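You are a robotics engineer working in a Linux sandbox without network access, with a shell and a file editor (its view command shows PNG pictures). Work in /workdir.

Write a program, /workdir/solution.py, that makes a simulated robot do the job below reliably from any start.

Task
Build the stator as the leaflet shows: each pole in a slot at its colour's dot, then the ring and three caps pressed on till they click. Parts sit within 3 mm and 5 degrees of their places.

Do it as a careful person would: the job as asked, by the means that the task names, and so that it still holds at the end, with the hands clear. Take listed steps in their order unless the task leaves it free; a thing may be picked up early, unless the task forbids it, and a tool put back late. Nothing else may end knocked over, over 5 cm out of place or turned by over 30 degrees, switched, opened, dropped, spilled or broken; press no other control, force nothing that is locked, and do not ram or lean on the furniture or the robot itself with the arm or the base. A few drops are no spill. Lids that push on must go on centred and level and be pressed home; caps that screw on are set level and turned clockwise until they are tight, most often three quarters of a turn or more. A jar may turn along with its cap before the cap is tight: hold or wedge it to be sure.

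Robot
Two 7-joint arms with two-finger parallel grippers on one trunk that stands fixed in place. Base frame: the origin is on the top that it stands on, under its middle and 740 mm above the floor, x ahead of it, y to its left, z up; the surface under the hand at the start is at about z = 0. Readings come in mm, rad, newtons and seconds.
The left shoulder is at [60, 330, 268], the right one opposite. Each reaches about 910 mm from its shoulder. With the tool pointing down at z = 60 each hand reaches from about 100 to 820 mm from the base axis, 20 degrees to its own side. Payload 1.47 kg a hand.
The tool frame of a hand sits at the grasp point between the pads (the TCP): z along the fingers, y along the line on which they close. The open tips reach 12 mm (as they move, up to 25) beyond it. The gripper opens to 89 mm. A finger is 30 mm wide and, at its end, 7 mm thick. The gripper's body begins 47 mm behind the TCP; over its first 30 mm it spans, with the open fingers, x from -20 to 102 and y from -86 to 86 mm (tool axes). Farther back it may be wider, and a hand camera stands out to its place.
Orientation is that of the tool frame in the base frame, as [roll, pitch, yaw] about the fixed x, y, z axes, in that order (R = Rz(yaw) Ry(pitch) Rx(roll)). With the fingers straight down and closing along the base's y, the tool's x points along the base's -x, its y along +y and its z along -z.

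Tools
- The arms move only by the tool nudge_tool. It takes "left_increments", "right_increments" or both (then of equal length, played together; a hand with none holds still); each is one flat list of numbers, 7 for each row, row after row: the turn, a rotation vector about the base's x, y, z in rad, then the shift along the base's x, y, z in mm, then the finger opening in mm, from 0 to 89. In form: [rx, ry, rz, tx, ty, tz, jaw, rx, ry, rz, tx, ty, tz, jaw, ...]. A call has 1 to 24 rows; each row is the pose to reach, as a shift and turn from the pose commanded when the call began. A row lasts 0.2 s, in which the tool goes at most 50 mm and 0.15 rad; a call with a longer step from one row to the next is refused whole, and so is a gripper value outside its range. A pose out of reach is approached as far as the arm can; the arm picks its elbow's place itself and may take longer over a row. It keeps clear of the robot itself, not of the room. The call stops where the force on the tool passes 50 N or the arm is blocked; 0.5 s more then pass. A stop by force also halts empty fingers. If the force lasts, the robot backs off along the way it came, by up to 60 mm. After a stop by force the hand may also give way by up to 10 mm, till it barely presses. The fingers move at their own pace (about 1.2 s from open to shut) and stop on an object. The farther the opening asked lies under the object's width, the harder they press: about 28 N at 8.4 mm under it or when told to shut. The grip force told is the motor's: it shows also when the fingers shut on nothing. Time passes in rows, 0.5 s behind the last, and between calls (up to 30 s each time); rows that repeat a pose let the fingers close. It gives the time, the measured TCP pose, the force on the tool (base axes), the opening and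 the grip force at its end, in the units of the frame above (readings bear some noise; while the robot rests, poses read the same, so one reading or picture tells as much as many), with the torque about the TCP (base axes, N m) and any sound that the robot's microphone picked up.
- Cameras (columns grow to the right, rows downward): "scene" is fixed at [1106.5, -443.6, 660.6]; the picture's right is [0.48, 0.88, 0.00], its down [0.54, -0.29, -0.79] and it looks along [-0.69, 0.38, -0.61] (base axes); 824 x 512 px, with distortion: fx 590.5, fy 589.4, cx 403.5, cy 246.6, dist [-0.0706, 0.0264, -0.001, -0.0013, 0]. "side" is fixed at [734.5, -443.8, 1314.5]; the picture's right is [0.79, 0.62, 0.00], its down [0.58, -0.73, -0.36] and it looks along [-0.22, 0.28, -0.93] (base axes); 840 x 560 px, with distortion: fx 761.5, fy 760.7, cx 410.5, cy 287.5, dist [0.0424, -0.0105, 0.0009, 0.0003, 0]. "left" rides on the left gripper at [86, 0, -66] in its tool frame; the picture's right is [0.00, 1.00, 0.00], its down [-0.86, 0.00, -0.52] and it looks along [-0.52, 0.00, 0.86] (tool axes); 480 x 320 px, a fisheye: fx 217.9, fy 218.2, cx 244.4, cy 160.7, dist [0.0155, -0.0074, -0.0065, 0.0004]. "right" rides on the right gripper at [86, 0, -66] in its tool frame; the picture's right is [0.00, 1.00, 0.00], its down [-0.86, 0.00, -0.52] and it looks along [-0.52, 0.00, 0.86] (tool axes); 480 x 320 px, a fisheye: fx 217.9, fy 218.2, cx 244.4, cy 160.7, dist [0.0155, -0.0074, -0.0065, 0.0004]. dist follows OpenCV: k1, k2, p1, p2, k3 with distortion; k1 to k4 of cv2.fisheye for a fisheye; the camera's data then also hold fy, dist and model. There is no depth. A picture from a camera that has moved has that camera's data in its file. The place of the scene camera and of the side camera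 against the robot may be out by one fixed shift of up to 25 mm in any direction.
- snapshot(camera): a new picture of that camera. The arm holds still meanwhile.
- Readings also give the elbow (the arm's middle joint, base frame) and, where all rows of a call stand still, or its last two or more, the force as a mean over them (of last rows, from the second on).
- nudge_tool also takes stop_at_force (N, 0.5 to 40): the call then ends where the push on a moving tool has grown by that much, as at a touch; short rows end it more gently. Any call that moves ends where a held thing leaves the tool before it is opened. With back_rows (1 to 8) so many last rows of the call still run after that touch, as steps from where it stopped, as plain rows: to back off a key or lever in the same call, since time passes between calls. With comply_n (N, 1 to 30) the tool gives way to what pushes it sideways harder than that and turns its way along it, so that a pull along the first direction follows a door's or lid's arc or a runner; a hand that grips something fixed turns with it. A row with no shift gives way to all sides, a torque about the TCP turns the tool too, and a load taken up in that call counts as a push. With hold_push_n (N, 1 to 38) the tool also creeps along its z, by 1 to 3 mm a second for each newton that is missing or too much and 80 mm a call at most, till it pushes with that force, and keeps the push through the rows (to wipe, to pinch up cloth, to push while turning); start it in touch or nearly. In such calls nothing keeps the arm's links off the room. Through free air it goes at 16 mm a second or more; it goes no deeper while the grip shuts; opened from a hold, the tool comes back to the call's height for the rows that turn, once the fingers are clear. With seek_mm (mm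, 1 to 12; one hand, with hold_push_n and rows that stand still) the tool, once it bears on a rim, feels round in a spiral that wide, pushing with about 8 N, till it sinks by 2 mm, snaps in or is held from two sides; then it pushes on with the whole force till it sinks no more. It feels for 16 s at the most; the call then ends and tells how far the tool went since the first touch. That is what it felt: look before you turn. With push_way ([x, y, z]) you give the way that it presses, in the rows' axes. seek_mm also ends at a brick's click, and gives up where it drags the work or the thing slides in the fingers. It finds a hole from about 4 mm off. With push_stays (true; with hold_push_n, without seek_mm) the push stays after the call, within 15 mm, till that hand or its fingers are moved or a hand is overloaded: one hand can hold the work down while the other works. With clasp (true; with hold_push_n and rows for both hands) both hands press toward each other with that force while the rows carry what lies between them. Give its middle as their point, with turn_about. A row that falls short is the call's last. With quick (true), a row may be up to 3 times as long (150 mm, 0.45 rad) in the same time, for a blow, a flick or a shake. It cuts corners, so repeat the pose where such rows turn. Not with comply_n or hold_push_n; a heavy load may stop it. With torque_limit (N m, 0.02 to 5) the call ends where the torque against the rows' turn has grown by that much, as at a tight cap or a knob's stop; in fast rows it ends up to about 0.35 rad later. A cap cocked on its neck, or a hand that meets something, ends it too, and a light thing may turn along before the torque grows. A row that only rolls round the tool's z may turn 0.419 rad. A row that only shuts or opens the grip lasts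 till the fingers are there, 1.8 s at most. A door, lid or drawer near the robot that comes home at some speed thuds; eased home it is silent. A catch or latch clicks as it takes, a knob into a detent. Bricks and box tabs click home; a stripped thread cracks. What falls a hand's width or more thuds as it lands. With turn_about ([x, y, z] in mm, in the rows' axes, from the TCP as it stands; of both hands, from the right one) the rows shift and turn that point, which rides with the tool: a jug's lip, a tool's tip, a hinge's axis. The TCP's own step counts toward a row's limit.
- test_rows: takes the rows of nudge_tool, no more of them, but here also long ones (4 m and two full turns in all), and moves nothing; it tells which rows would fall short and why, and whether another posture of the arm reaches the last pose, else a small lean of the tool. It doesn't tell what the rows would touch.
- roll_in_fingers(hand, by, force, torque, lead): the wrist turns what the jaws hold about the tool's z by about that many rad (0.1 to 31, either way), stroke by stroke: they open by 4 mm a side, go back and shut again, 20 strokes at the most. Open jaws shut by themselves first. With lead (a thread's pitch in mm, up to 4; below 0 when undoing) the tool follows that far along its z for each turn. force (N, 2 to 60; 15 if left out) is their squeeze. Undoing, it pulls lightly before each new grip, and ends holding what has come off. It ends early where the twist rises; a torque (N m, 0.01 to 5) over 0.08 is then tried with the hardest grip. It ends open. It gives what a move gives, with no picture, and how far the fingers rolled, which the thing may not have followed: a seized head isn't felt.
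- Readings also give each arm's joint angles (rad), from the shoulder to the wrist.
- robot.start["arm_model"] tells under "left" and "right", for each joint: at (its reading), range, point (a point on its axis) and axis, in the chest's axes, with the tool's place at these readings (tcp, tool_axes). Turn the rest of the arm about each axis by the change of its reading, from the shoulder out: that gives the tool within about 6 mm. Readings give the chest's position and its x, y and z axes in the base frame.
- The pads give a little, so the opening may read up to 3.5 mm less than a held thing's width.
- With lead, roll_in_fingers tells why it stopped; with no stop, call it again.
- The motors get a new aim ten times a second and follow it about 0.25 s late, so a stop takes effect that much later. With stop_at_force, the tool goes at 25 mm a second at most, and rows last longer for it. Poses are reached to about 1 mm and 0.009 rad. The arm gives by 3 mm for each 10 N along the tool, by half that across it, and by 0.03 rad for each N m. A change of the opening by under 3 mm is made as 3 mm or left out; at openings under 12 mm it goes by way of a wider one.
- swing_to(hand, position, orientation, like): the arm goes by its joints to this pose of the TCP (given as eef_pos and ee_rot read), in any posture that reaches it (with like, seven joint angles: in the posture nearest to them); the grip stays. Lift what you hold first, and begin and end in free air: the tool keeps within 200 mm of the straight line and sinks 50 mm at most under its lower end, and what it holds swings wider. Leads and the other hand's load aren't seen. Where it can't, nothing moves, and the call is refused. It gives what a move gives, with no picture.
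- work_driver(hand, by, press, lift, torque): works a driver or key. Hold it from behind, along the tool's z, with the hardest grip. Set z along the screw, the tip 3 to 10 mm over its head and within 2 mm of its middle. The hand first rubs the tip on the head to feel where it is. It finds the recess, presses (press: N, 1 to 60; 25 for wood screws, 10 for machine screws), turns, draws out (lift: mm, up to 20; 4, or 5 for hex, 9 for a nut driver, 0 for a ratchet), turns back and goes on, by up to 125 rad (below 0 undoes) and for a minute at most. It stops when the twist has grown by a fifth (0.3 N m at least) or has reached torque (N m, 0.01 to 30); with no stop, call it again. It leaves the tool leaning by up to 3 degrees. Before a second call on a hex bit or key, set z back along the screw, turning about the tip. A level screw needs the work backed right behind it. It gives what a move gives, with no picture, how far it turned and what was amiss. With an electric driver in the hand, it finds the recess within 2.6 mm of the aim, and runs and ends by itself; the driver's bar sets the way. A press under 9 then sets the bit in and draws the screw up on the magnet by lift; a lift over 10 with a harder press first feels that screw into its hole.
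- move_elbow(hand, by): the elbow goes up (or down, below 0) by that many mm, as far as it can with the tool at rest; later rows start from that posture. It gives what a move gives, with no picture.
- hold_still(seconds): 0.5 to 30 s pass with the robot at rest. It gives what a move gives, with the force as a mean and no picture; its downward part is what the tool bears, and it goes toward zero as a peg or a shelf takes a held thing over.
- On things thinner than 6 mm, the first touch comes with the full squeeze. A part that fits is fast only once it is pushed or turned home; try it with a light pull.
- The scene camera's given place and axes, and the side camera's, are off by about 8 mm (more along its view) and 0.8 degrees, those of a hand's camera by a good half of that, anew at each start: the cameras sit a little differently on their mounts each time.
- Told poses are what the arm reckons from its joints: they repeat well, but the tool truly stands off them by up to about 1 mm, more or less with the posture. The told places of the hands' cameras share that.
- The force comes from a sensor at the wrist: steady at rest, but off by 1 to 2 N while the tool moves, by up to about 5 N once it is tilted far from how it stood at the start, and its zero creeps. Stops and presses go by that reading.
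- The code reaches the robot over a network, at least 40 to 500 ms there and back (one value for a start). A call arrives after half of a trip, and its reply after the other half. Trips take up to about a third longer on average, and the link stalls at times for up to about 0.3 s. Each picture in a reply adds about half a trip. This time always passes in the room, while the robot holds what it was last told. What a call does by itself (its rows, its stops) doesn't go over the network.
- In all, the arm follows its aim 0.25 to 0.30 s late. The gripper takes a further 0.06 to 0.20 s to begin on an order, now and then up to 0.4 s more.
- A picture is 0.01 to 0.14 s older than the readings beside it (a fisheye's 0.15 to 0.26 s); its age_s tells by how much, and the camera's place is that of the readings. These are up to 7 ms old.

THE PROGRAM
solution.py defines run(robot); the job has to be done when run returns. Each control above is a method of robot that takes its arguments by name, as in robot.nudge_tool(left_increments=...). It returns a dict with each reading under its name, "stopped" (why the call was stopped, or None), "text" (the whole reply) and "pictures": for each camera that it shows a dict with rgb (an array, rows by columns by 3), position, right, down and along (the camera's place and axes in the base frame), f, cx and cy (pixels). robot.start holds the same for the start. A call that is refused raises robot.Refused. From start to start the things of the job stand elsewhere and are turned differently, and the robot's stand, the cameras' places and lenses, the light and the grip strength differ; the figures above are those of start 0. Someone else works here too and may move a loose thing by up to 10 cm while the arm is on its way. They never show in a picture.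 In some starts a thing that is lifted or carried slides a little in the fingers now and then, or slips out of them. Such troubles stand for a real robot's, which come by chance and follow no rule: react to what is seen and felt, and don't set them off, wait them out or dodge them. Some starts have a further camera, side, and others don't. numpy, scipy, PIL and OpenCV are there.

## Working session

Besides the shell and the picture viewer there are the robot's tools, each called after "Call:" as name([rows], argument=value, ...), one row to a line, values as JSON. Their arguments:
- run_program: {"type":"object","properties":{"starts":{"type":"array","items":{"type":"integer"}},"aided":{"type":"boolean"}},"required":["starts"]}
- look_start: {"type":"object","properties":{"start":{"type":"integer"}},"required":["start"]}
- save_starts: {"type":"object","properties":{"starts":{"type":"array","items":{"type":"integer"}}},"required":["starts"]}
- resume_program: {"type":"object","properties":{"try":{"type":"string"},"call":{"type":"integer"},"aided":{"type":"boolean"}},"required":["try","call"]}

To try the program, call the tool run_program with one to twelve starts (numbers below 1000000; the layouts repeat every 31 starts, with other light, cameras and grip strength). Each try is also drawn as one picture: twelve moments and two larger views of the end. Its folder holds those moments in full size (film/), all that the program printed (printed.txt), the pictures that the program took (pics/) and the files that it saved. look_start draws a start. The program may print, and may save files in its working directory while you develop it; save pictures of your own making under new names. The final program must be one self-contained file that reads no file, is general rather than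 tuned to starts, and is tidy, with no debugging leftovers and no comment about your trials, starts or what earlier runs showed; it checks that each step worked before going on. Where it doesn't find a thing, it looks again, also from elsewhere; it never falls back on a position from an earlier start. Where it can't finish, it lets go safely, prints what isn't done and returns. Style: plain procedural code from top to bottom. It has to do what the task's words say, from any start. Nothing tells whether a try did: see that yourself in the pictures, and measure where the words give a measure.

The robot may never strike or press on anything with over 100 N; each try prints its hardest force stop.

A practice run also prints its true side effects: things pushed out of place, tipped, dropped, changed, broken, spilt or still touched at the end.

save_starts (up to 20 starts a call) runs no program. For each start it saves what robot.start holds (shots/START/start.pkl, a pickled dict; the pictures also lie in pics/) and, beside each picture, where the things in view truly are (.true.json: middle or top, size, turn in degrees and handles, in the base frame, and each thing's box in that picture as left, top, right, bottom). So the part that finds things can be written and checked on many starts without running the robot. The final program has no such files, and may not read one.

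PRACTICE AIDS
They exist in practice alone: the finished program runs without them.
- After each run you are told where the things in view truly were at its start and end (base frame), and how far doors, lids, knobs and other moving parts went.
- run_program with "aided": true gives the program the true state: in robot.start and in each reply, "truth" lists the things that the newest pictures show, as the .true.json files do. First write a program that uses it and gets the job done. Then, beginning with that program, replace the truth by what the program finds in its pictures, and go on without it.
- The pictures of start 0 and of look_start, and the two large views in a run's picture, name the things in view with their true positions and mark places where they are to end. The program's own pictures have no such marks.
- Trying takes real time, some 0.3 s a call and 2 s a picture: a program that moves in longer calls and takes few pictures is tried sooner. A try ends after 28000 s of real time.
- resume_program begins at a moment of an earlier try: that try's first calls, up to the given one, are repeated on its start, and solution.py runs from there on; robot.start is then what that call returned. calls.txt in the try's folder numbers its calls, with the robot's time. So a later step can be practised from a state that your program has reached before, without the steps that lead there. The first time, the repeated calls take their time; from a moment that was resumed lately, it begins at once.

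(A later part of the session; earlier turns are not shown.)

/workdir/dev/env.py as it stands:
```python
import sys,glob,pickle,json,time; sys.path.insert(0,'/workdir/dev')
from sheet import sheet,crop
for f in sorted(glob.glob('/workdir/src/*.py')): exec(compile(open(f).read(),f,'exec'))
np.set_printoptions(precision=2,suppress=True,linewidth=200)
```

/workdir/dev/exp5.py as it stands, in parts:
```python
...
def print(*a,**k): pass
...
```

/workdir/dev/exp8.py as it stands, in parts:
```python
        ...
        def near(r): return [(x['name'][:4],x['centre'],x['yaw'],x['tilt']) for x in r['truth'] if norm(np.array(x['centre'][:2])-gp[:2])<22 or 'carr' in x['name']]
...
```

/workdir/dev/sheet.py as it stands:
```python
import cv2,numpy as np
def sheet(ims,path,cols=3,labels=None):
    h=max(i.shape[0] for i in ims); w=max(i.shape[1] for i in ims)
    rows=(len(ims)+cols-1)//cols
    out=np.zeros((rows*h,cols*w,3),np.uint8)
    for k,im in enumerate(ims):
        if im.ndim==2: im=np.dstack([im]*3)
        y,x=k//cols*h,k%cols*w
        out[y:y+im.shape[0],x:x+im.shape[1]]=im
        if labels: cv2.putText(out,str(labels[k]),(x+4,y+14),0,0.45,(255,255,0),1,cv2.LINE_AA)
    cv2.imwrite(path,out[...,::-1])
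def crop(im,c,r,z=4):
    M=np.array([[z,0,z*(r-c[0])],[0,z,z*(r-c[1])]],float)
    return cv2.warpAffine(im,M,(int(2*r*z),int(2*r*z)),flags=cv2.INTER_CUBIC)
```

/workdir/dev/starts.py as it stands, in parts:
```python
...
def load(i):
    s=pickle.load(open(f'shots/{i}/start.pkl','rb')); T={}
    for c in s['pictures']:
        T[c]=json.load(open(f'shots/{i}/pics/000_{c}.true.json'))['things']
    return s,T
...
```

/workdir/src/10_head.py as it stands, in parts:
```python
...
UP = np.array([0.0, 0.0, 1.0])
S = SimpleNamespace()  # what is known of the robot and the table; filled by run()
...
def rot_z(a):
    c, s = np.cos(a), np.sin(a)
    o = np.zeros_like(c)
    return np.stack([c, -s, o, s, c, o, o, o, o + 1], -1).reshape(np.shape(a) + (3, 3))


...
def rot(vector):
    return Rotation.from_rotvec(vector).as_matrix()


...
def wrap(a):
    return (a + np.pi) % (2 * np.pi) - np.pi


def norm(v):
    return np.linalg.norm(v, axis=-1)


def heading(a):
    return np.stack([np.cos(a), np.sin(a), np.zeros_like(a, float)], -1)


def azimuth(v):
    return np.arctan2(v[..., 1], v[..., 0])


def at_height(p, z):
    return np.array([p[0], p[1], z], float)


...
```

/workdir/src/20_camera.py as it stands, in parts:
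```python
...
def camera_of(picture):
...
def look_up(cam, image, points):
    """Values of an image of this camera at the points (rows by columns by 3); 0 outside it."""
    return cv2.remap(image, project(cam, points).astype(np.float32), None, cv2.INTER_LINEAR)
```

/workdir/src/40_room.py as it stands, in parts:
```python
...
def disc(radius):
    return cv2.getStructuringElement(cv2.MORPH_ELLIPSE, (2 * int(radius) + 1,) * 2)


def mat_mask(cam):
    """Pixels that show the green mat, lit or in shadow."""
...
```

```bash
cd /workdir; d=$(ls -d runs/* | tail -1); echo $d; grep -v '^  pre\|^  grip\|^  open' $d/printed.txt | sed "s/('stat', /(C/g; s/\.0,/,/g; s/\.0\]/]/g" | cut -c1-200 | head -150
```

```text
runs/010_start12
[495. -45.   0.] (array([0.7, 0.7, 0. ]), np.float64(579.827560572969))
red s right [504, -324, 19] -68.0 slot 6 3.1
   elbow drift [-0.8  1.9  1. ]
    [(C[363, -256, 32], -129, 0), ('red ', [401, -241, 66], 21, 0)]
  in [ 403.6 -240.    68.7] F [-0.2, 0.4, 0.4] w 23.5 []
    [(C[363, -256, 32], -129, 0), ('red ', [402, -240, 31], 21, 0)]
    [(C[363, -256, 32], -129, 0), ('red ', [402, -240, 31], 21, 0)]
red s right [211, -68, 19] 3.0 slot 3 3.1
   elbow drift [-1.  -2.2  0. ]
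    [(C[363, -256, 32], -129, 0), ('red ', [356, -298, 66], -99, 0)]
  in [ 356.4 -298.6   68.6] F [-0.1, 0.3, 0.5] w 23.5 []
    [(C[363, -256, 32], -129, 0), ('red ', [357, -297, 31], -99, 0)]
    [(C[363, -256, 32], -129, 0), ('red ', [357, -297, 31], -99, 0)]
red s left [187, -271, 19] -134.0 slot 0 6.1
SETBACK the left arm cannot swing there (it found no way there; nothing moved)
red s left [187, -271, 19] -134.0 slot 0 5.9
   elbow drift [2.  1.8 0.9]
    [(C[363, -256, 32], -129, 0), ('red ', [330, -230, 66], 141, 0)]
  in [ 330.1 -228.7   89.8] F [-0.1, 0.4, -1.4] w 23.5 []
   BLOCKED [(C[363, -256, 32], -129, 0), ('red ', [331, -230, 52], 141, 0)]
  in2 [ 329.8 -228.4   68.9] F [2.4, 1.4, 0.5] w 23.5 []
    [(C[363, -256, 32], -129, 0), ('red ', [330, -230, 31], 141, 0)]
    [(C[363, -256, 32], -129, 0), ('red ', [331, -230, 31], 141, 0)]
yellow s right [360, -62, 19] 121.0 slot 7 1.9
SETBACK the left arm cannot swing there (it found no way there; nothing moved)
yellow s right [360, -62, 19] 121.0 slot 7 1.8
   elbow drift [-0.9 -1.   0. ]
    [(C[363, -256, 32], -129, 0), ('yell', [383, -220, 66], 61, 0)]
  in [ 383.9 -218.    91.2] F [-0.2, 0.7, 0.2] w 23.5 []
   BLOCKED [(C[363, -256, 32], -129, 0), ('yell', [383, -220, 53], 61, 0)]
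  in2 [ 384.1 -218.4   91.2] F [-0.7, 0.6, 0.4] w 23.5 []
    [(C[363, -256, 32], -129, 0), ('yell', [383, -219, 34], 61, 6)]
    [(C[363, -256, 32], -129, 0), ('yell', [383, -219, 34], 61, 5)]
yellow s right [578, -397, 19] -99.0 slot 4 2.6
   elbow drift [-0.9  0.9  1.2]
    [(C[363, -256, 32], -129, 0), ('yell', [384, -292, 67], -59, 0)]
  in [ 385.3 -292.8   75.4] F [-0.4, 0.5, -0.8] w 24.1 []
    [(C[363, -256, 32], -129, 0), ('yell', [384, -291, 31], -59, 0)]
    [(C[363, -256, 32], -129, 0), ('yell', [384, -291, 31], -59, 0)]
yellow s right [452, -121, 19] 124.0 slot 1 3.0
SETBACK missed
yellow s right [364, -76, 19] 121.0 slot 1 2.5
   elbow drift [-3.  -0.8  0. ]
    [(C[363, -256, 32], -129, 0), ('yell', [321, -257, 66], -179, 0)]
  in [ 319.4 -256.2   75.8] F [-0.2, 1.5, -1.2] w 23.5 []
    [(C[363, -256, 32], -129, 0), ('yell', [322, -256, 31], -178, 0)]
    [(C[363, -256, 32], -129, 0), ('yell', [322, -256, 31], -178, 0)]
blue s right [629, -285, 19] 114.0 slot 8 4.2
   elbow drift [-2.  -0.7  1. ]
    [(C[363, -256, 32], -129, 0), ('blue', [356, -216, 66], 101, 0)]
  in [ 355.6 -213.7   91.2] F [-0.9, 0.6, 0.6] w 23.5 []
   BLOCKED [(C[363, -256, 32], -129, 0), ('blue', [356, -215, 54], 101, 0)]
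  in2 [ 354.7 -213.2   75.5] F [0.2, 0.5, -1.3] w 23.5 []
    [(C[363, -256, 32], -129, 0), ('blue', [356, -215, 31], 101, 0)]
    [(C[363, -256, 32], -129, 0), ('blue', [356, -215, 31], 101, 0)]
blue s right [244, -455, 19] -55.0 slot 5 5.7
   elbow drift [-4.   1.  -3.1]
    [(C[363, -256, 32], -129, 0), ('blue', [402, -270, 66], -19, 0)]
  in [ 403.9 -269.6   75.4] F [-0.6, 0.2, 0.7] w 23.5 []
    [(C[363, -256, 32], -129, 0), ('blue', [402, -270, 31], -20, 0)]
    [(C[363, -256, 32], -129, 0), ('blue', [403, -270, 31], -20, 0)]
blue s left [143, -125, 19] -82.0 slot 2 5.9
   elbow drift [-2.   1.2  1.1]
    [(C[363, -256, 32], -129, 0), ('blue', [331, -284, 66], -139, 0)]
  in [ 330.3 -283.7   89.3] F [0.1, 0.3, -1.4] w 23.5 []
   BLOCKED [(C[363, -256, 32], -129, 0), ('blue', [331, -284, 52], -139, 0)]
  in2 [ 329.7 -284.5   90.8] F [-1.1, 1.2, -0.7] w 23.5 []
    [(C[363, -256, 32], -129, 0), ('blue', [330, -284, 45], -139, 11)]
    [(C[363, -256, 32], -129, 0), ('blue', [331, -284, 43], -139, 9)]
connection right [300, -113, 14] -49.0 slot 0 3.0
SETBACK stopped in row 7 (right hand): the held thing left the tool; the commanded pose is now the measured one
connection right [300, -113, 14] -57.0 slot 0 1.9
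   elbow drift [-14.  -10.1  -4. ]
    [(C[363, -256, 32], -129, 0), ('conn', [363, -256, 83], -124, 0)]
  push [ 363.4 -255.8   89.8] F [0, 0.7, -0.5] w 51.5 []
    [(C[363, -256, 32], -129, 0), ('conn', [364, -256, 71], -124, 1)]
  push [ 363.7 -255.4   87.2] F [-0.2, 0.8, -0.2] w 51.5 []
    [(C[363, -256, 32], -129, 0), ('conn', [364, -255, 69], -124, 4)]
  push [ 363.7 -255.5   87.1] F [-0.4, 3.4, 0.2] w 51.5 []
    [(C[363, -256, 32], -129, 0), ('conn', [364, -255, 69], -124, 3)]
  push [ 363.7 -255.5   87. ] F [-0.5, 3.7, 0] w 51.5 []
    [(C[363, -256, 32], -129, 0), ('conn', [364, -255, 69], -124, 3)]
  push [ 363.7 -255.5   86.7] F [-0.3, 0.9, -0.2] w 51.5 []
    [(C[363, -256, 32], -129, 0), ('conn', [364, -255, 68], -124, 3)]
    [(C[363, -256, 32], -129, 0), ('conn', [364, -255, 67], -126, 6)]
masking right [464, -523, 9] -113.0 slot 1 2.3
   elbow drift [-16.8   0.9   2.9]
   hover [(C[363, -256, 32], -129, 0), ('conn', [364, -255, 67], -126, 6), ('mask', [378, -269, 139], -129, 0)]
    [(C[363, -256, 32], -129, 0), ('conn', [364, -255, 67], -126, 7), ('mask', [379, -268, 88], -129, 0)]
  push [ 377.6 -268.5  109.8] F [-0.2, 0.6, 1.8] w 12.9 []
    [(C[363, -256, 32], -129, 0), ('conn', [364, -255, 67], -126, 6), ('mask', [377, -269, 89], -129, 0)]
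  push [ 378.4 -268.1  109.4] F [-0.2, 0.7, 1.3] w 12.9 []
    [(C[363, -256, 32], -129, 0), ('conn', [364, -255, 67], -125, 6), ('mask', [378, -269, 89], -129, 0)]
  push [ 378.  -267.8  109.6] F [-0.1, 0.4, 0.9] w 12.9 []
    [(C[363, -256, 32], -129, 0), ('conn', [364, -255, 67], -125, 6), ('mask', [378, -268, 89], -129, 0)]
  push [ 377.5 -267.6  109.5] F [-0.3, 0.7, 1] w 12.9 []
    [(C[363, -256, 32], -129, 0), ('conn', [364, -255, 67], -125, 6), ('mask', [377, -268, 88], -129, 0)]
  push [ 378.2 -267.3  109.1] F [-0.1, 0.5, 1.3] w 12.9 []
    [(C[363, -256, 32], -129, 0), ('conn', [364, -255, 67], -125, 6), ('mask', [378, -268, 88], -129, 0)]
    [(C[363, -256, 32], -129, 0), ('conn', [364, -255, 67], -125, 6), ('mask', [377, -270, 84], -131, 38)]
masking right [608, -334, 9] 62.0 slot 2 3.1
   elbow drift [-10.1   0.9   5.8]
   hover [(C[363, -256, 32], -129, 0), ('conn', [364, -255, 67], -125, 6), ('mask', [365, -236, 139], 81, 0)]
    [(C[363, -256, 32], -129, 0), ('conn', [364, -255, 67], -126, 4), ('mask', [366, -236, 85], 81, 0)]
  push [ 366.  -236.3  100.8] F [0.8, 1.1, 0.7] w 12.9 []
    [(C[363, -256, 32], -129, 0), ('conn', [364, -255, 66], -125, 5), ('mask', [366, -236, 80], 81, 0)]
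  push [ 365.9 -236.2  100.5] F [1, 1.2, 0.8] w 12.9 []
    [(C[363, -256, 32], -129, 0), ('conn', [364, -255, 66], -126, 5), ('mask', [366, -236, 79], 81, 0)]
  push [ 366.4 -236.1  100.1] F [-0.1, 0.7, 1.5] w 12.9 []
    [(C[363, -256, 32], -129, 0), ('conn', [364, -255, 66], -126, 5), ('mask', [366, -236, 79], 81, 0)]
  push [ 366.7 -236.1   99.8] F [-0.7, 0.3, 2.4] w 12.9 []
    [(C[363, -256, 32], -129, 0), ('conn', [364, -255, 66], -126, 5), ('mask', [366, -236, 79], 81, 0)]
  push [ 365.9 -236.2   99.8] F [0.9, 1.1, 2] w 12.9 []
    [(C[363, -256, 32], -129, 0), ('conn', [363, -255, 65], -126, 5), ('mask', [366, -236, 79], 81, 0)]
    [(C[363, -256, 32], -129, 0), ('conn', [363, -255, 65], -126, 5), ('mask', [366, -235, 78], 71, 5)]
masking right [588, -499, 9] -11.0 slot 0 3.6
   elbow drift [-9.   3.1  6.2]
   hover [(C[363, -256, 32], -129, 0), ('conn', [363, -255, 65], -126, 5), ('mask', [343, -264, 139], 111, 0)]
    [(C[363, -256, 32], -129, 0), ('conn', [363, -255, 61], -127, 3), ('mask', [344, -264, 86], 111, 0)]
  push [ 345.1 -263.2  105.3] F [-0.2, 0.6, 0.8] w 12.9 []
    [(C[363, -256, 32], -129, 0), ('conn', [363, -255, 61], -127, 3), ('mask', [344, -264, 85], 111, 0)]
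  push [ 345.3 -262.3   93.5] F [2.5, 1.2, 0.4] w 12.9 []
    [(C[363, -256, 32], -129, 0), ('conn', [363, -256, 59], -129, 3), ('mask', [344, -263, 73], 111, 0)]
  push [ 345.4 -262.4   93.5] F [2.5, 1.4, 0] w 12.9 []
    [(C[363, -256, 32], -129, 0), ('conn', [363, -256, 59], -129, 2), ('mask', [344, -263, 73], 112, 0)]
  push [ 345.3 -262.    93.3] F [2.4, 0.8, 1.3] w 12.9 []
    [(C[363, -256, 32], -129, 0), ('conn', [363, -256, 59], -129, 2), ('mask', [344, -263, 73], 112, 0)]
  push [ 345.5 -262.2   93.4] F [2.2, 1, 0] w 12.9 []
    [(C[363, -256, 32], -129, 0), ('conn', [363, -256, 59], -129, 0), ('mask', [344, -263, 73], 112, 0)]
    [(C[363, -256, 32], -129, 0), ('conn', [363, -256, 58], -129, 0), ('mask', [345, -263, 73], 111, 0)]
                                                                                                                                                                                                        
```

```bash
cd /workdir; python - <<'E'
exec(open('dev/env.py').read())
log=pickle.load(open('runs/010_start12/log.pkl','rb'))
def idx(tag): return [i for i,l in enumerate(log) if l[0]==tag]
sel=[idx('pre pole')[0],idx('in pole')[2],idx('done pole')[0],idx('pre pole')[8],idx('gripped ring')[1],idx('hover ring')[0],idx('pre ring')[0],idx('done ring')[0],idx('lifted cap')[0],idx('pre cap')[2],idx('in cap')[-1],idx('done cap')[-2]]
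ims=[cv2.resize(log[i][2]['pictures'][log[i][1]]['rgb'][50:270,110:380],None,fx=1.8,fy=1.8,interpolation=cv2.INTER_CUBIC) for i in sel]
sheet([np.uint8(255*(im/255)**.7) for im in ims],'view/a.png',4,[f'{i} {log[i][0]}' for i in sel])
E
```

```text
(no output)
```

View /workdir/view/a.png

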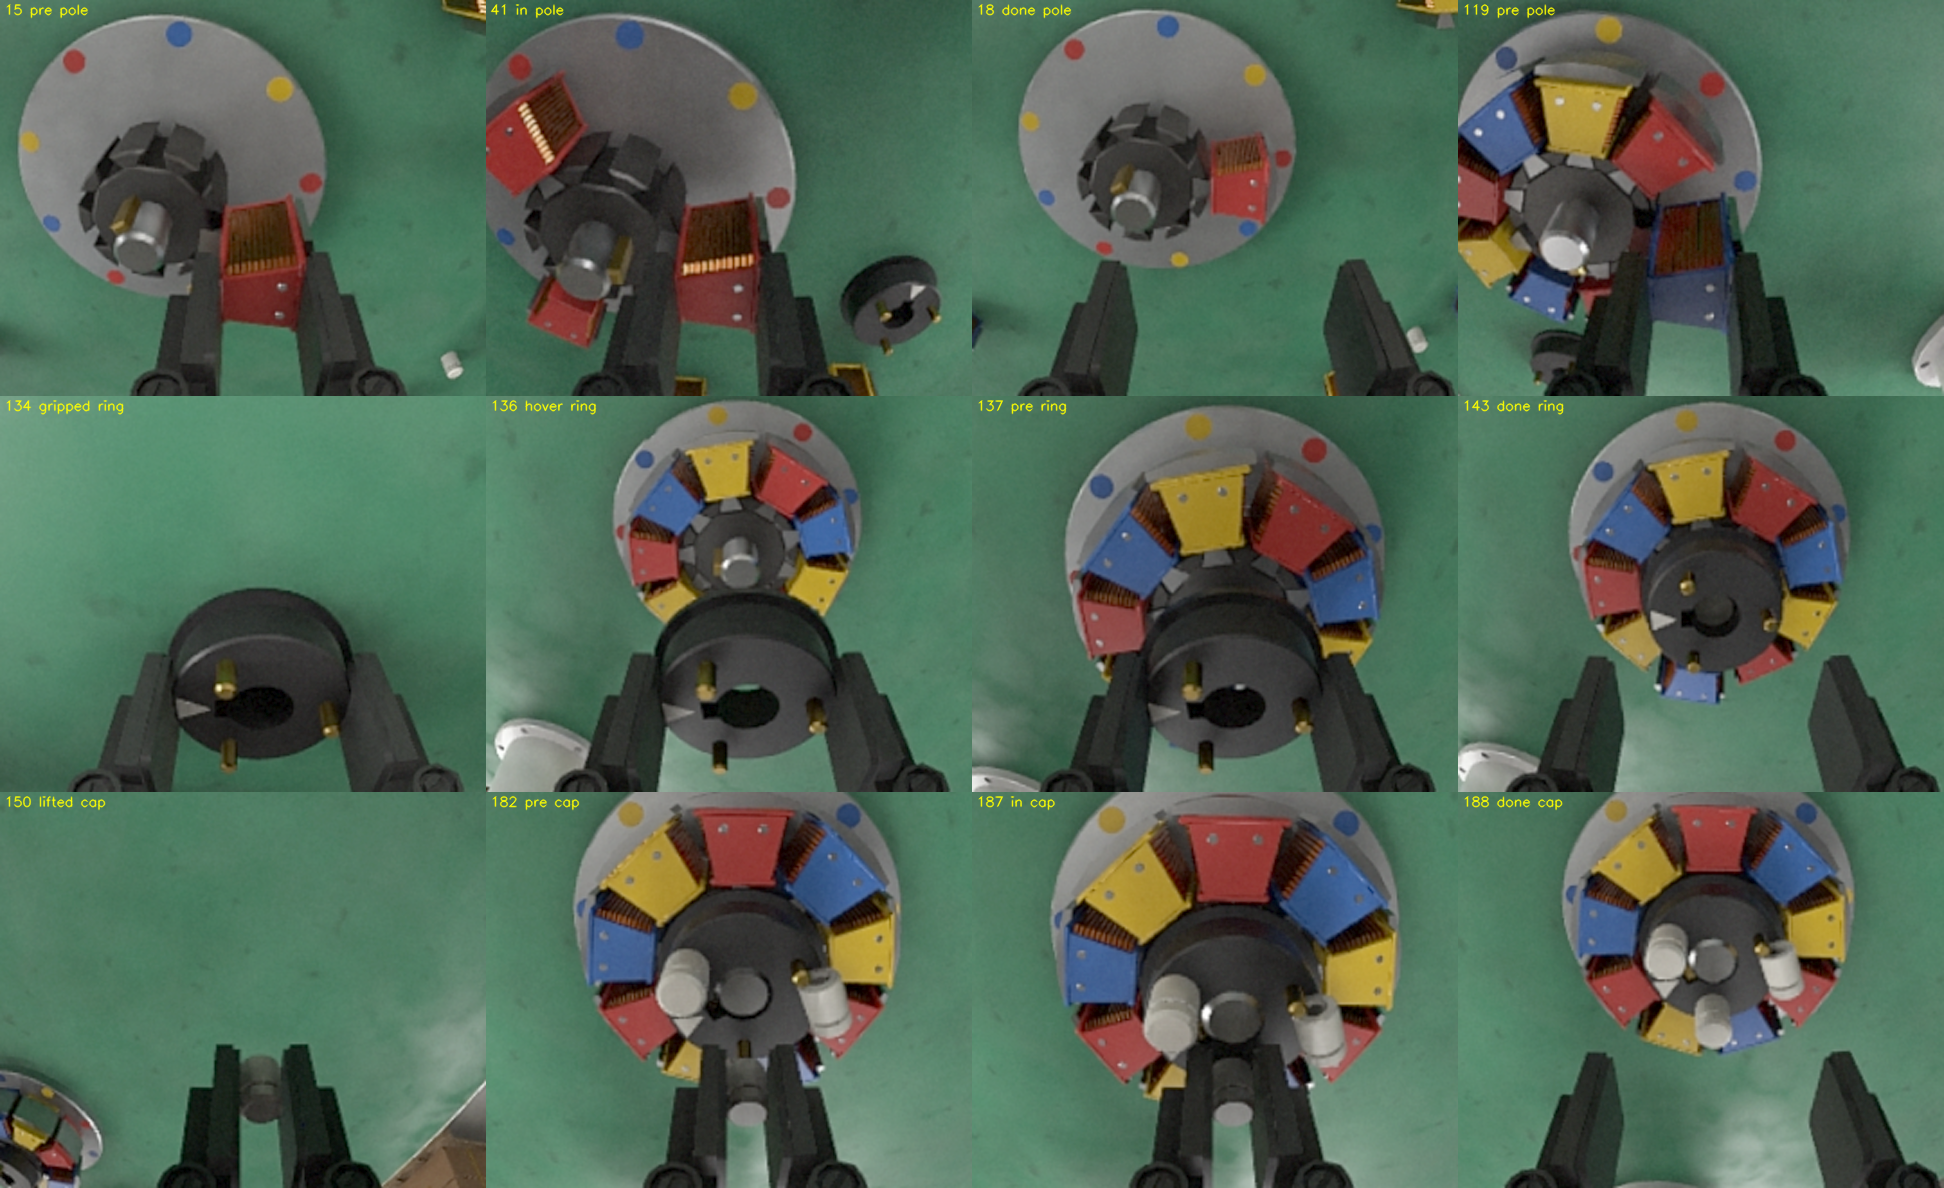

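```bash
cd /workdir; cat > src/25_parts.py <<'E'
# ---------------------------------------------------------------- the parts

COLOURS = ("red", "yellow", "blue")
MATERIALS = ("plastic", "steel", "coil", "black", "brass", "white", "hole")
PLATE_TOP, DOT_CIRCLE, DOT_RADIUS = 12.0, 67.0, 4.75
STUD_CIRCLE, STUD_ANGLES = 19.3, np.radians([60, 180, 300])


def circle(radius, corners, x=0.0, y=0.0):
    return radius * heading(np.arange(corners) * 2 * np.pi / corners)[:, :2] + (x, y)


def wedge(x0, half0, x1, half1):
    return np.array([(x0, -half0), (x1, -half1), (x1, half1), (x0, half0)], float)


def face(outline, z, material, facing=1):
    return [(np.c_[outline, np.full(len(outline), z)][::facing], material)]


def prism(outline, bottom, top, material, sides=None):
    walls = [(np.array([(*a, bottom), (*b, bottom), (*b, top), (*a, top)]), sides or material)
             for a, b in zip(outline, np.roll(outline, -1, 0))]
    return walls + face(outline, top, material) + face(outline, bottom, material, -1)


def make_shape(pieces, stack_axis, rests):
    """A part of convex pieces that lie in a row along one axis. It can rest with any of `rests` pointing down."""
    faces = [item for piece in pieces for item in piece]
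    corners = np.vstack([outline for outline, _ in faces])
    spans = [(min(o[:, stack_axis].min() for o, _ in piece), max(o[:, stack_axis].max() for o, _ in piece))
             for piece in pieces for _ in piece]
    return SimpleNamespace(corners=corners, cuts=np.cumsum([0] + [len(outline) for outline, _ in faces]),
                           normals=np.array([np.cross(o[1] - o[0], o[2] - o[1]) for o, _ in faces]),
                           materials=np.array([-1] + [MATERIALS.index(material) for _, material in faces]),
                           stack_axis=stack_axis, spans=np.array(spans), radius=norm(corners).max(),
                           rests=np.array(rests, float) / norm(np.array(rests, float))[:, None])


# Each part's frame lies in its middle, z up as fitted. A pole's x points outwards, the ring's at its keyway.
BOBBIN = [prism(wedge(-10.7, 10, -9, 10), -19, 18, "plastic"),
          prism(wedge(-9, 8.5, 11, 14), -18, 17, "plastic", "coil")
          + face(circle(1.1, 6, 6.8, 6), 18, "steel") + face(circle(1.1, 6, 6.8, -6), 18, "steel"),
          prism(wedge(11, 15.2, 13, 15.2), -19, 18, "plastic")]
SHOE = np.array([(13, -17), (15.8, -17.5), (17.8, -9), (18.5, 0), (17.8, 9), (15.8, 17.5), (13, 17)])
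POLE = make_shape(BOBBIN + [prism(wedge(-18.5, 5, -10.7, 3), -19, 12, "steel"), prism(SHOE, -15, 12, "steel")], 0,
                  [(0, 0, -1), (0, 0, 1), (-0.29, 1, 0), (-0.29, -1, 0), (-1, 0, 0), (1, 0, 0)])
HELD_POLE = make_shape(BOBBIN, 0, [(0, 0, -1)])
RING = make_shape([prism(circle(29.5, 24), -14, -11, "black") + face(circle(11.5, 16), -14, "hole", -1),
                   prism(circle(26.2, 24), -11, 3, "black") + face(circle(11.5, 16), 3, "hole")
                   + face(wedge(9, 4, 15, 4), 3, "hole") + face(wedge(16, 0.1, 25, 4.5), 3, "white")]
                  + [prism(circle(2.5, 8, *STUD_CIRCLE * heading(a)[:2]), 3, 14, "brass") for a in STUD_ANGLES], 2,
                  [(0, 0, -1), (0, 0, 1), (1, 0, 0.2)])
CAP = make_shape([prism(circle(6.5, 16), -9, 9, "white") + face(circle(3.2, 10), -9, "hole", -1)], 2,
                 [(0, 0, -1), (0, 0, 1), (1, 0, 0)])
SHAPES = {"red": POLE, "yellow": POLE, "blue": POLE, "ring": RING, "cap": CAP}


def resting(shape, down, xy, yaw, level=0.0):
    """Place and axes of a part that rests on a level surface with its direction `down` pointing down."""
    axis = np.cross(down, -UP) + (1e-9, 0, 0)
    R = rot_z(yaw) @ rot(axis / norm(axis) * np.arccos(-down[2]))
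    return at_height(xy, level + (shape.corners @ down).max()), R


E
cat > src/60_vision.py <<'E'
# ---------------------------------------------------------------- seeing

def colour_masks(rgb):
    """Pixels that look like each of the three colours of the poles and dots."""
    r, g, b = np.moveaxis(np.log(np.maximum(rgb, 0) + np.float32(8)), -1, 0)
    return {"red": (r - g > 0.38) & (r - b > 0.3) & (g - b < 0.5 * (r - g)),
            "yellow": (g - b > 0.42) & (r - g > -0.1) & (r - g < 0.2 + 0.3 * (g - b)),
            "blue": (b - r > 0.33) & (b - g > 0.15)}


def close_up(cam, point, radius):
    """An undistorted cut-out of the picture round the point, as a camera of its own."""
    distance = norm(point - cam.origin)
    along = (point - cam.origin) / distance
    right = np.cross(cam.axes[1], along)
    axes = np.array([right / norm(right), np.cross(along, right / norm(right)), along])
    focal = max(cam.focal[0], 24 * distance / radius)
    half = int(focal * radius / distance) + 2
    u, v = np.meshgrid(*[np.arange(-half, half + 1) / focal] * 2)
    points = cam.origin + np.stack([u, v, np.ones_like(u)], -1) @ axes
    if not hasattr(cam, "layers"):
        lens = cv2.erode(cv2.morphologyEx(np.uint8(cam.rgb.max(2) > 12), cv2.MORPH_CLOSE, disc(8)), disc(2))
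        cam.layers = np.float32(np.dstack([cam.rgb, mat_mask(cam), lens]))
    layers = look_up(cam, cam.layers, points)
    return SimpleNamespace(origin=cam.origin, axes=axes, focal=focal, half=half, pixel=distance / focal,
                           rgb=cv2.GaussianBlur(layers[..., :3], (0, 0), 0.5), mat=layers[..., 3], valid=layers[..., 4] > 0.99)


def draw(view, shape, p, R, zoom=1):
    """An image of face numbers, 0 where the part is not, enlarged by `zoom`."""
    eye = (view.origin - p) @ R
    seen = (shape.corners - eye) @ R.T @ view.axes.T
    pixels = np.int32(16 * ((seen[:, :2] / seen[:, 2:] * view.focal + view.half + 0.5) * zoom - 0.5))
    facing = ((eye - shape.corners[shape.cuts[:-1]]) * shape.normals).sum(1) > 0
    nearness = -abs(np.clip(eye[shape.stack_axis], *shape.spans.T) - eye[shape.stack_axis])
    image = np.zeros(((2 * view.half + 1) * zoom,) * 2, np.uint8)
    for k in np.argsort(nearness, kind="stable"):
        if facing[k]:
            cv2.fillConvexPoly(image, pixels[shape.cuts[k]:shape.cuts[k + 1]], int(k) + 1, shift=4)
    return image


def fill_in(image, known):
    """The image where it is known, smoothly carried on over the rest."""
    weight = np.float32(known)[..., None]
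    total = sum(share * cv2.GaussianBlur(np.dstack([image * weight, weight]), (0, 0), sigma)
                for sigma, share in ((1.5, 1), (4, 1e-2), (15, 1e-4)))
    return total[..., :3] / (total[..., 3:] + 1e-12)


def refine_pose(view, shape, p, R, freedom, on_mat, rounds=6):
    """Moves the part till its drawing, each face in a colour of its own, fits the picture.

    The rows of `freedom` are the shifts and turns (six numbers) by which the pose may be off.
    Gives the pose and the share of the part's picture that is still unexplained.
    """
    zoom, size = 3, view.rgb.shape[1::-1]
    x, count = np.zeros(len(freedom)), len(shape.materials)
    steps = 0.5 * view.pixel / (norm(freedom[:, :3]) + 0.7 * shape.radius * norm(freedom[:, 3:]))
    colours = np.zeros((count, 3), np.float32)

    def pose(x):
        return p + x @ freedom[:, :3], rot(x @ freedom[:, 3:]) @ R

    def paint(faces):
        fine = np.take(np.c_[colours, np.float32(np.arange(count) > 0)], faces, 0)
        coarse = cv2.resize(fine, size, interpolation=cv2.INTER_AREA)
        return cv2.GaussianBlur(coarse[..., :3] + (1 - coarse[..., 3:]) * behind, (0, 0), 0.85)

    for turn in range(rounds + 1):
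        faces = draw(view, shape, *pose(x), zoom)
        part = faces[zoom // 2::zoom, zoom // 2::zoom] > 0
        if turn == 0 or not on_mat:
            known = cv2.erode(np.uint8(view.mat > 0.5 if on_mat else ~part), disc(1 if on_mat else 2))
            behind = fill_in(view.rgb, (known > 0) & view.valid)
        areas = np.maximum(np.bincount(faces.ravel(), minlength=count), 1)
        for again in range(2):
            left = view.rgb - paint(faces) if turn or again else view.rgb
            left = cv2.resize(left, faces.shape[::-1], interpolation=cv2.INTER_NEAREST).reshape(-1, 3)
            colours[1:] += (np.array([np.bincount(faces.ravel(), c, count) for c in left.T]) / areas).T[1:]
        miss = (view.rgb - paint(faces)) * view.valid[..., None]
        scale = 8 + 0.15 * view.rgb[part].mean() if part.any() else 20
        weight = 1 / (1 + (norm(miss) / scale) ** 2)
        if turn == rounds:
            return *pose(x), (1 - weight).sum() / (2 * shape.radius ** 2 / view.pixel ** 2)
        slopes = np.array([(paint(draw(view, shape, *pose(x + d), zoom)) - paint(draw(view, shape, *pose(x - d), zoom)))
                           * view.valid[..., None] / (2 * d.sum()) for d in np.diag(steps)])
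        weighted = (slopes * weight[..., None]).reshape(len(x), -1) / (2 * scale) ** 2
        change = np.linalg.solve(weighted @ slopes.reshape(len(x), -1).T + np.eye(len(x)), weighted @ miss.ravel() - x)
        x += np.clip(1.5 * change, -3 * steps, 3 * steps)


def material_scores(view, kind):
    """For each material, how strongly each pixel speaks for it against the mat."""
    mat, masks = view.mat > 0.5, colour_masks(view.rgb)
    light = view.rgb.mean(2) / (np.median(view.rgb[mat].mean(1)) if mat.any() else 70)
    own = masks.get(kind, np.zeros_like(mat))
    tinted = masks["red"] | masks["yellow"] | masks["blue"]
    pale = (light > 1.15) & ~tinted
    scores = {"plastic": np.select([own, mat], [1.5, -1.5], 0.1), "steel": np.select([own, mat], [-0.7, -0.3], 1.0),
              "coil": np.select([own, mat], [-0.3, -1.5], 1.0), "black": np.select([mat, light < 1.15], [-1.0, 1.0], 0.2),
              "brass": np.select([masks["yellow"], mat], [3.0, -1.0], 0.5),
              "white": np.select([mat, pale], [-1.0, 3.0 if kind == "ring" else 1.5], 0.3),
              "hole": np.select([mat, pale], [0.0, 0.0], 1.0)}
    return np.float32(np.dstack([scores[name] for name in MATERIALS]) * view.valid[..., None])


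ON_THE_LEVEL = np.array([(8, 0, 0, 0, 0, 0), (0, 8, 0, 0, 0, 0), (0, 0, 0, 0, 0, 0.3)])


def match_part(cam, kind, spot, level=0.0, slack=18.0):
    """Tries the part in all the ways it can rest near the spot; gives the best fit, or None."""
    shape = SHAPES[kind]
    view = close_up(cam, at_height(spot, level + 0.6 * shape.radius), shape.radius + slack)
    scores, margin = material_scores(view, kind), int(slack / view.pixel)
    guesses = []
    for rest, down in enumerate(shape.rests):
        for yaw in np.radians(np.arange(0, 1 if shape is CAP and down[2] else 360, 10)):
            p, R = resting(shape, down, spot, yaw, level)
            materials = shape.materials[draw(view, shape, p, R, 3)[1::3, 1::3]][margin:-margin, margin:-margin]
            fit = sum(cv2.matchTemplate(scores[..., m], np.float32(materials == m), cv2.TM_CCORR)
                      for m in set(shape.materials[1:]))
            _, best, _, (u, v) = cv2.minMaxLoc(fit)
            ray = p - view.origin + view.pixel * ((u - margin) * view.axes[0] + (v - margin) * view.axes[1])
            guesses.append((best, rest, yaw, view.origin + ray * (p[2] - view.origin[2]) / ray[2], R))
    guesses.sort(key=lambda guess: -guess[0])
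    chosen = []
    for guess in guesses:
        if guess[0] > 0.8 * guesses[0][0] and all(guess[1] != c[1] or abs(wrap(guess[2] - c[2])) > 0.45 for c in chosen):
            chosen.append(guess)
    if not chosen:
        return None
    view = close_up(cam, chosen[0][3], shape.radius + 5)
    fits = []
    for score, rest, _, p, R in chosen[:7]:
        p, R, misfit = refine_pose(view, shape, p, R, ON_THE_LEVEL, True)
        fits.append(SimpleNamespace(kind=kind, p=p, R=R, rest=rest, misfit=misfit,
                                    score=score * (view.pixel / shape.radius) ** 2))
    S.fits = fits
    return min(fits, key=lambda fit: fit.misfit)


def find_dots(cam, near, reach=190.0):
    """Middles and colours of the whole dots that show on the level of the carrier's plate."""
    step = 0.5 if reach < 150 else 0.8
    offsets = np.arange(-reach, reach, step)
    level = np.stack(np.meshgrid(near[0] + offsets, near[1] + offsets, [PLATE_TOP], indexing="ij"), -1)[:, :, 0]
    image = look_up(cam, cv2.GaussianBlur(np.float32(cam.rgb), (0, 0), 0.6), level)
    dots, half = [], int(7.5 / step)
    for colour, mask in colour_masks(image).items():
        _, _, stats, middles = cv2.connectedComponentsWithStats(cv2.morphologyEx(np.uint8(mask), cv2.MORPH_OPEN, disc(2)))
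        for (column, row), size in zip(np.int32(np.round(middles[1:])), stats[1:, 4] * step ** 2):
            window = np.s_[max(row - half, 0):row + half + 1, max(column - half, 0):column + half + 1]
            if not 30 < size < 110 or image[window].shape[:2] != (2 * half + 1,) * 2:
                continue
            patch, points = image[window], level[window]
            off = norm(points - level[row, column])
            # How much of each pixel is dot: its tint, measured against the grey round the dot.
            grey, inner = np.median(patch[abs(off - 6.2) < 0.5], 0), np.median(patch[off < 2.5], 0)
            tint = inner - grey * (inner @ grey) / (grey @ grey + 1e-6)
            share = np.clip(patch @ tint / (tint @ tint + 1e-6) * 2 - 0.5, 0, 1) * (off < 7)
            middle = np.tensordot(share, points, 2) / (share.sum() + 1e-6)
            spread = np.linalg.eigvalsh(np.cov(points[..., :2].reshape(-1, 2).T, aweights=share.ravel() + 1e-9))
            dots.append((middle, colour, 2 * np.sqrt(spread)))
    return dots


E
cat > dev/t11.py <<'E'
exec(open('dev/env.py').read())
def overlay(view,shape,p,R,z=4):
    im=np.uint8(np.clip(255*(cv2.resize(view.rgb,None,fx=z,fy=z,interpolation=cv2.INTER_CUBIC).clip(0,255)/255)**.7,0,255))
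    f=draw(view,shape,p,R,z);m=shape.materials[f]*100+(f if shape is not RING and shape is not CAP else np.where(np.r_[0,abs(shape.normals[:,2])>1e-6][f],f,0))
    e=(m!=np.roll(m,1,0))|(m!=np.roll(m,1,1));o=im.copy();o[e]=(0,255,255)
    return cv2.resize(np.hstack([im,o]),(440,220),interpolation=cv2.INTER_AREA)
KIND={'red ':'red','yell':'yellow','blue':'blue','conn':'ring','mask':'cap'}
if __name__=='__main__':
    log=pickle.load(open('runs/010_start12/log.pkl','rb'));ims=[]
    sel=[i for i,l in enumerate(log) if l[0].startswith('look')]
    for i in sel[0::4][:5]+sel[2::4][3:9]+sel[-20:-16:2]+sel[-15:-13]+sel[-12::5]:
        tag,h,r,st=log[i];cam=camera_of(r['pictures'][h]);tcp=np.array(st[h+'_eef_pos'])
        t=min(r['truth'],key=lambda t:norm(np.array(t['centre'][:2])-tcp[:2]))
        if t['name'][:4] not in KIND: continue
        kind=KIND[t['name'][:4]];t0=time.time();f=match_part(cam,kind,np.array(t['centre'])+[4,-5,0])
        print(i,h,kind,round(tcp[2]),'err',f.p-t['centre'],round(np.degrees(wrap(azimuth(f.R[:,0])-np.radians(t['yaw']))),1),[(g.rest,round(float(g.score),2),round(float(g.misfit),2)) for g in S.fits],round(time.time()-t0,1))
        ims.append(overlay(close_up(cam,f.p,SHAPES[kind].radius+4),SHAPES[kind],f.p,f.R))
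    sheet(ims,'view/a.png',4)
E
python dev/t11.py
```

```text
8 right red 157 err [ 2.61 -4.47  0.  ] -0.9 [(1, 1.84, 0.28), (0, 1.8, 0.23), (1, 1.52, 0.55), (1, 1.5, 0.48), (0, 1.48, 0.48), (0, 1.48, 0.55)] 2.9
20 right red 157 err [4.73 0.84 0.  ] -0.4 [(1, 1.69, 0.28), (0, 1.65, 0.24), (1, 1.52, 0.46), (0, 1.5, 0.46), (1, 1.39, 0.55), (0, 1.36, 0.54)] 2.8
33 left red 156 err [5.63 2.24 0.  ] -1.0 [(1, 1.6, 0.26), (0, 1.56, 0.2), (1, 1.41, 0.44), (0, 1.4, 0.43), (1, 1.33, 0.49), (0, 1.31, 0.49)] 2.8
46 right yellow 157 err [ 2.65 -4.26  0.  ] -0.4 [(1, 1.53, 0.29), (0, 1.47, 0.24), (0, 1.35, 0.48), (1, 1.34, 0.48), (1, 1.28, 0.62), (0, 1.26, 0.62)] 2.8
58 right yellow 156 err [-0.56 -4.63  0.  ] -0.0 [(1, 1.57, 0.26), (0, 1.53, 0.21), (1, 1.31, 0.57), (0, 1.29, 0.56), (0, 1.29, 0.43), (0, 1.29, 0.54), (1, 1.29, 0.54)] 2.8
48 right yellow 73 err [ 1.22 -5.76  0.  ] 0.7 [(1, 1.38, 0.87), (4, 1.38, 1.03), (0, 1.38, 0.81), (4, 1.36, 1.07), (5, 1.33, 1.11), (4, 1.29, 1.13), (1, 1.22, 0.94)] 4.3
60 right yellow 73 err [-2.61 -4.98  0.  ] -0.7 [(1, 1.53, 0.57), (0, 1.53, 0.53), (0, 1.36, 0.7), (1, 1.34, 0.8), (1, 1.3, 0.7), (0, 1.29, 0.79)] 4.2
72 right yellow 73 err [-26.35  -7.98  -0.5 ] -8.4 [(5, 2.0, 1.79), (4, 1.97, 1.81), (2, 1.86, 1.98), (4, 1.79, 1.91), (4, 1.77, 1.81), (5, 1.75, 1.81), (3, 1.74, 2.04)] 3.1
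78 right yellow 72 err [ 0.6  -5.03  0.  ] 0.2 [(4, 1.83, 1.92), (4, 1.69, 1.93), (1, 1.66, 1.59), (0, 1.65, 1.56), (4, 1.58, 1.95), (5, 1.56, 1.93), (4, 1.49, 1.98)] 4.3
90 right blue 72 err [ 0.4  -4.56  0.  ] 0.1 [(0, 1.64, 0.58), (1, 1.63, 0.64), (1, 1.46, 0.81), (0, 1.43, 0.79), (0, 1.32, 0.81), (1, 1.31, 0.83)] 4.2
102 right blue 72 err [ 2.02 -5.5   0.  ] -2.6 [(1, 1.92, 0.58), (0, 1.88, 0.53), (1, 1.71, 0.7), (0, 1.65, 0.73)] 4.0
124 right ring 132 err [3.89 4.1  0.  ] -89.4 [(0, 2.37, 0.37), (0, 2.24, 0.48), (0, 2.24, 0.47), (0, 2.03, 0.45), (0, 2.02, 0.48), (0, 2.01, 0.48), (0, 1.99, 0.55)] 2.5
126 right ring 47 err [4.09 4.17 0.  ] 149.6 [(0, 2.09, 0.48), (0, 2.0, 0.44), (0, 1.99, 0.44), (1, 1.81, 0.81), (1, 1.81, 0.81), (1, 1.81, 0.81), (1, 1.81, 0.81)] 4.2
131 right ring 81 err [4.83 3.44 0.  ] -87.9 [(0, 2.36, 0.39), (0, 2.27, 0.47), (0, 2.26, 0.46), (1, 2.04, 0.84), (1, 2.04, 0.84), (1, 2.04, 0.84), (1, 2.04, 0.84)] 3.3
132 right ring 48 err [4.68 3.19 0.  ] 149.9 [(0, 2.05, 0.48), (0, 1.99, 0.44), (0, 1.97, 0.44), (1, 1.82, 0.81), (1, 1.82, 0.8), (1, 1.82, 0.8), (1, 1.82, 0.81)] 4.4
145 right cap 130 err [-1.59 -4.61 -0.  ] 114.8 [(0, 1.07, 0.17), (2, 0.96, 0.8), (2, 0.91, 0.8), (1, 0.87, 0.16)] 0.2
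161 right cap 80 err [-3.97  3.27  0.  ] -67.8 [(0, 2.29, 0.26), (2, 2.2, 0.56), (2, 2.03, 0.52), (1, 1.99, 0.27), (2, 1.85, 0.55), (2, 1.83, 0.64)] 0.2
177 right cap 46 err [-5.02  2.11  0.  ] 7.7 [(0, 2.72, 0.21), (2, 2.62, 0.51), (2, 2.44, 0.44), (1, 2.37, 0.21)] 0.2
```

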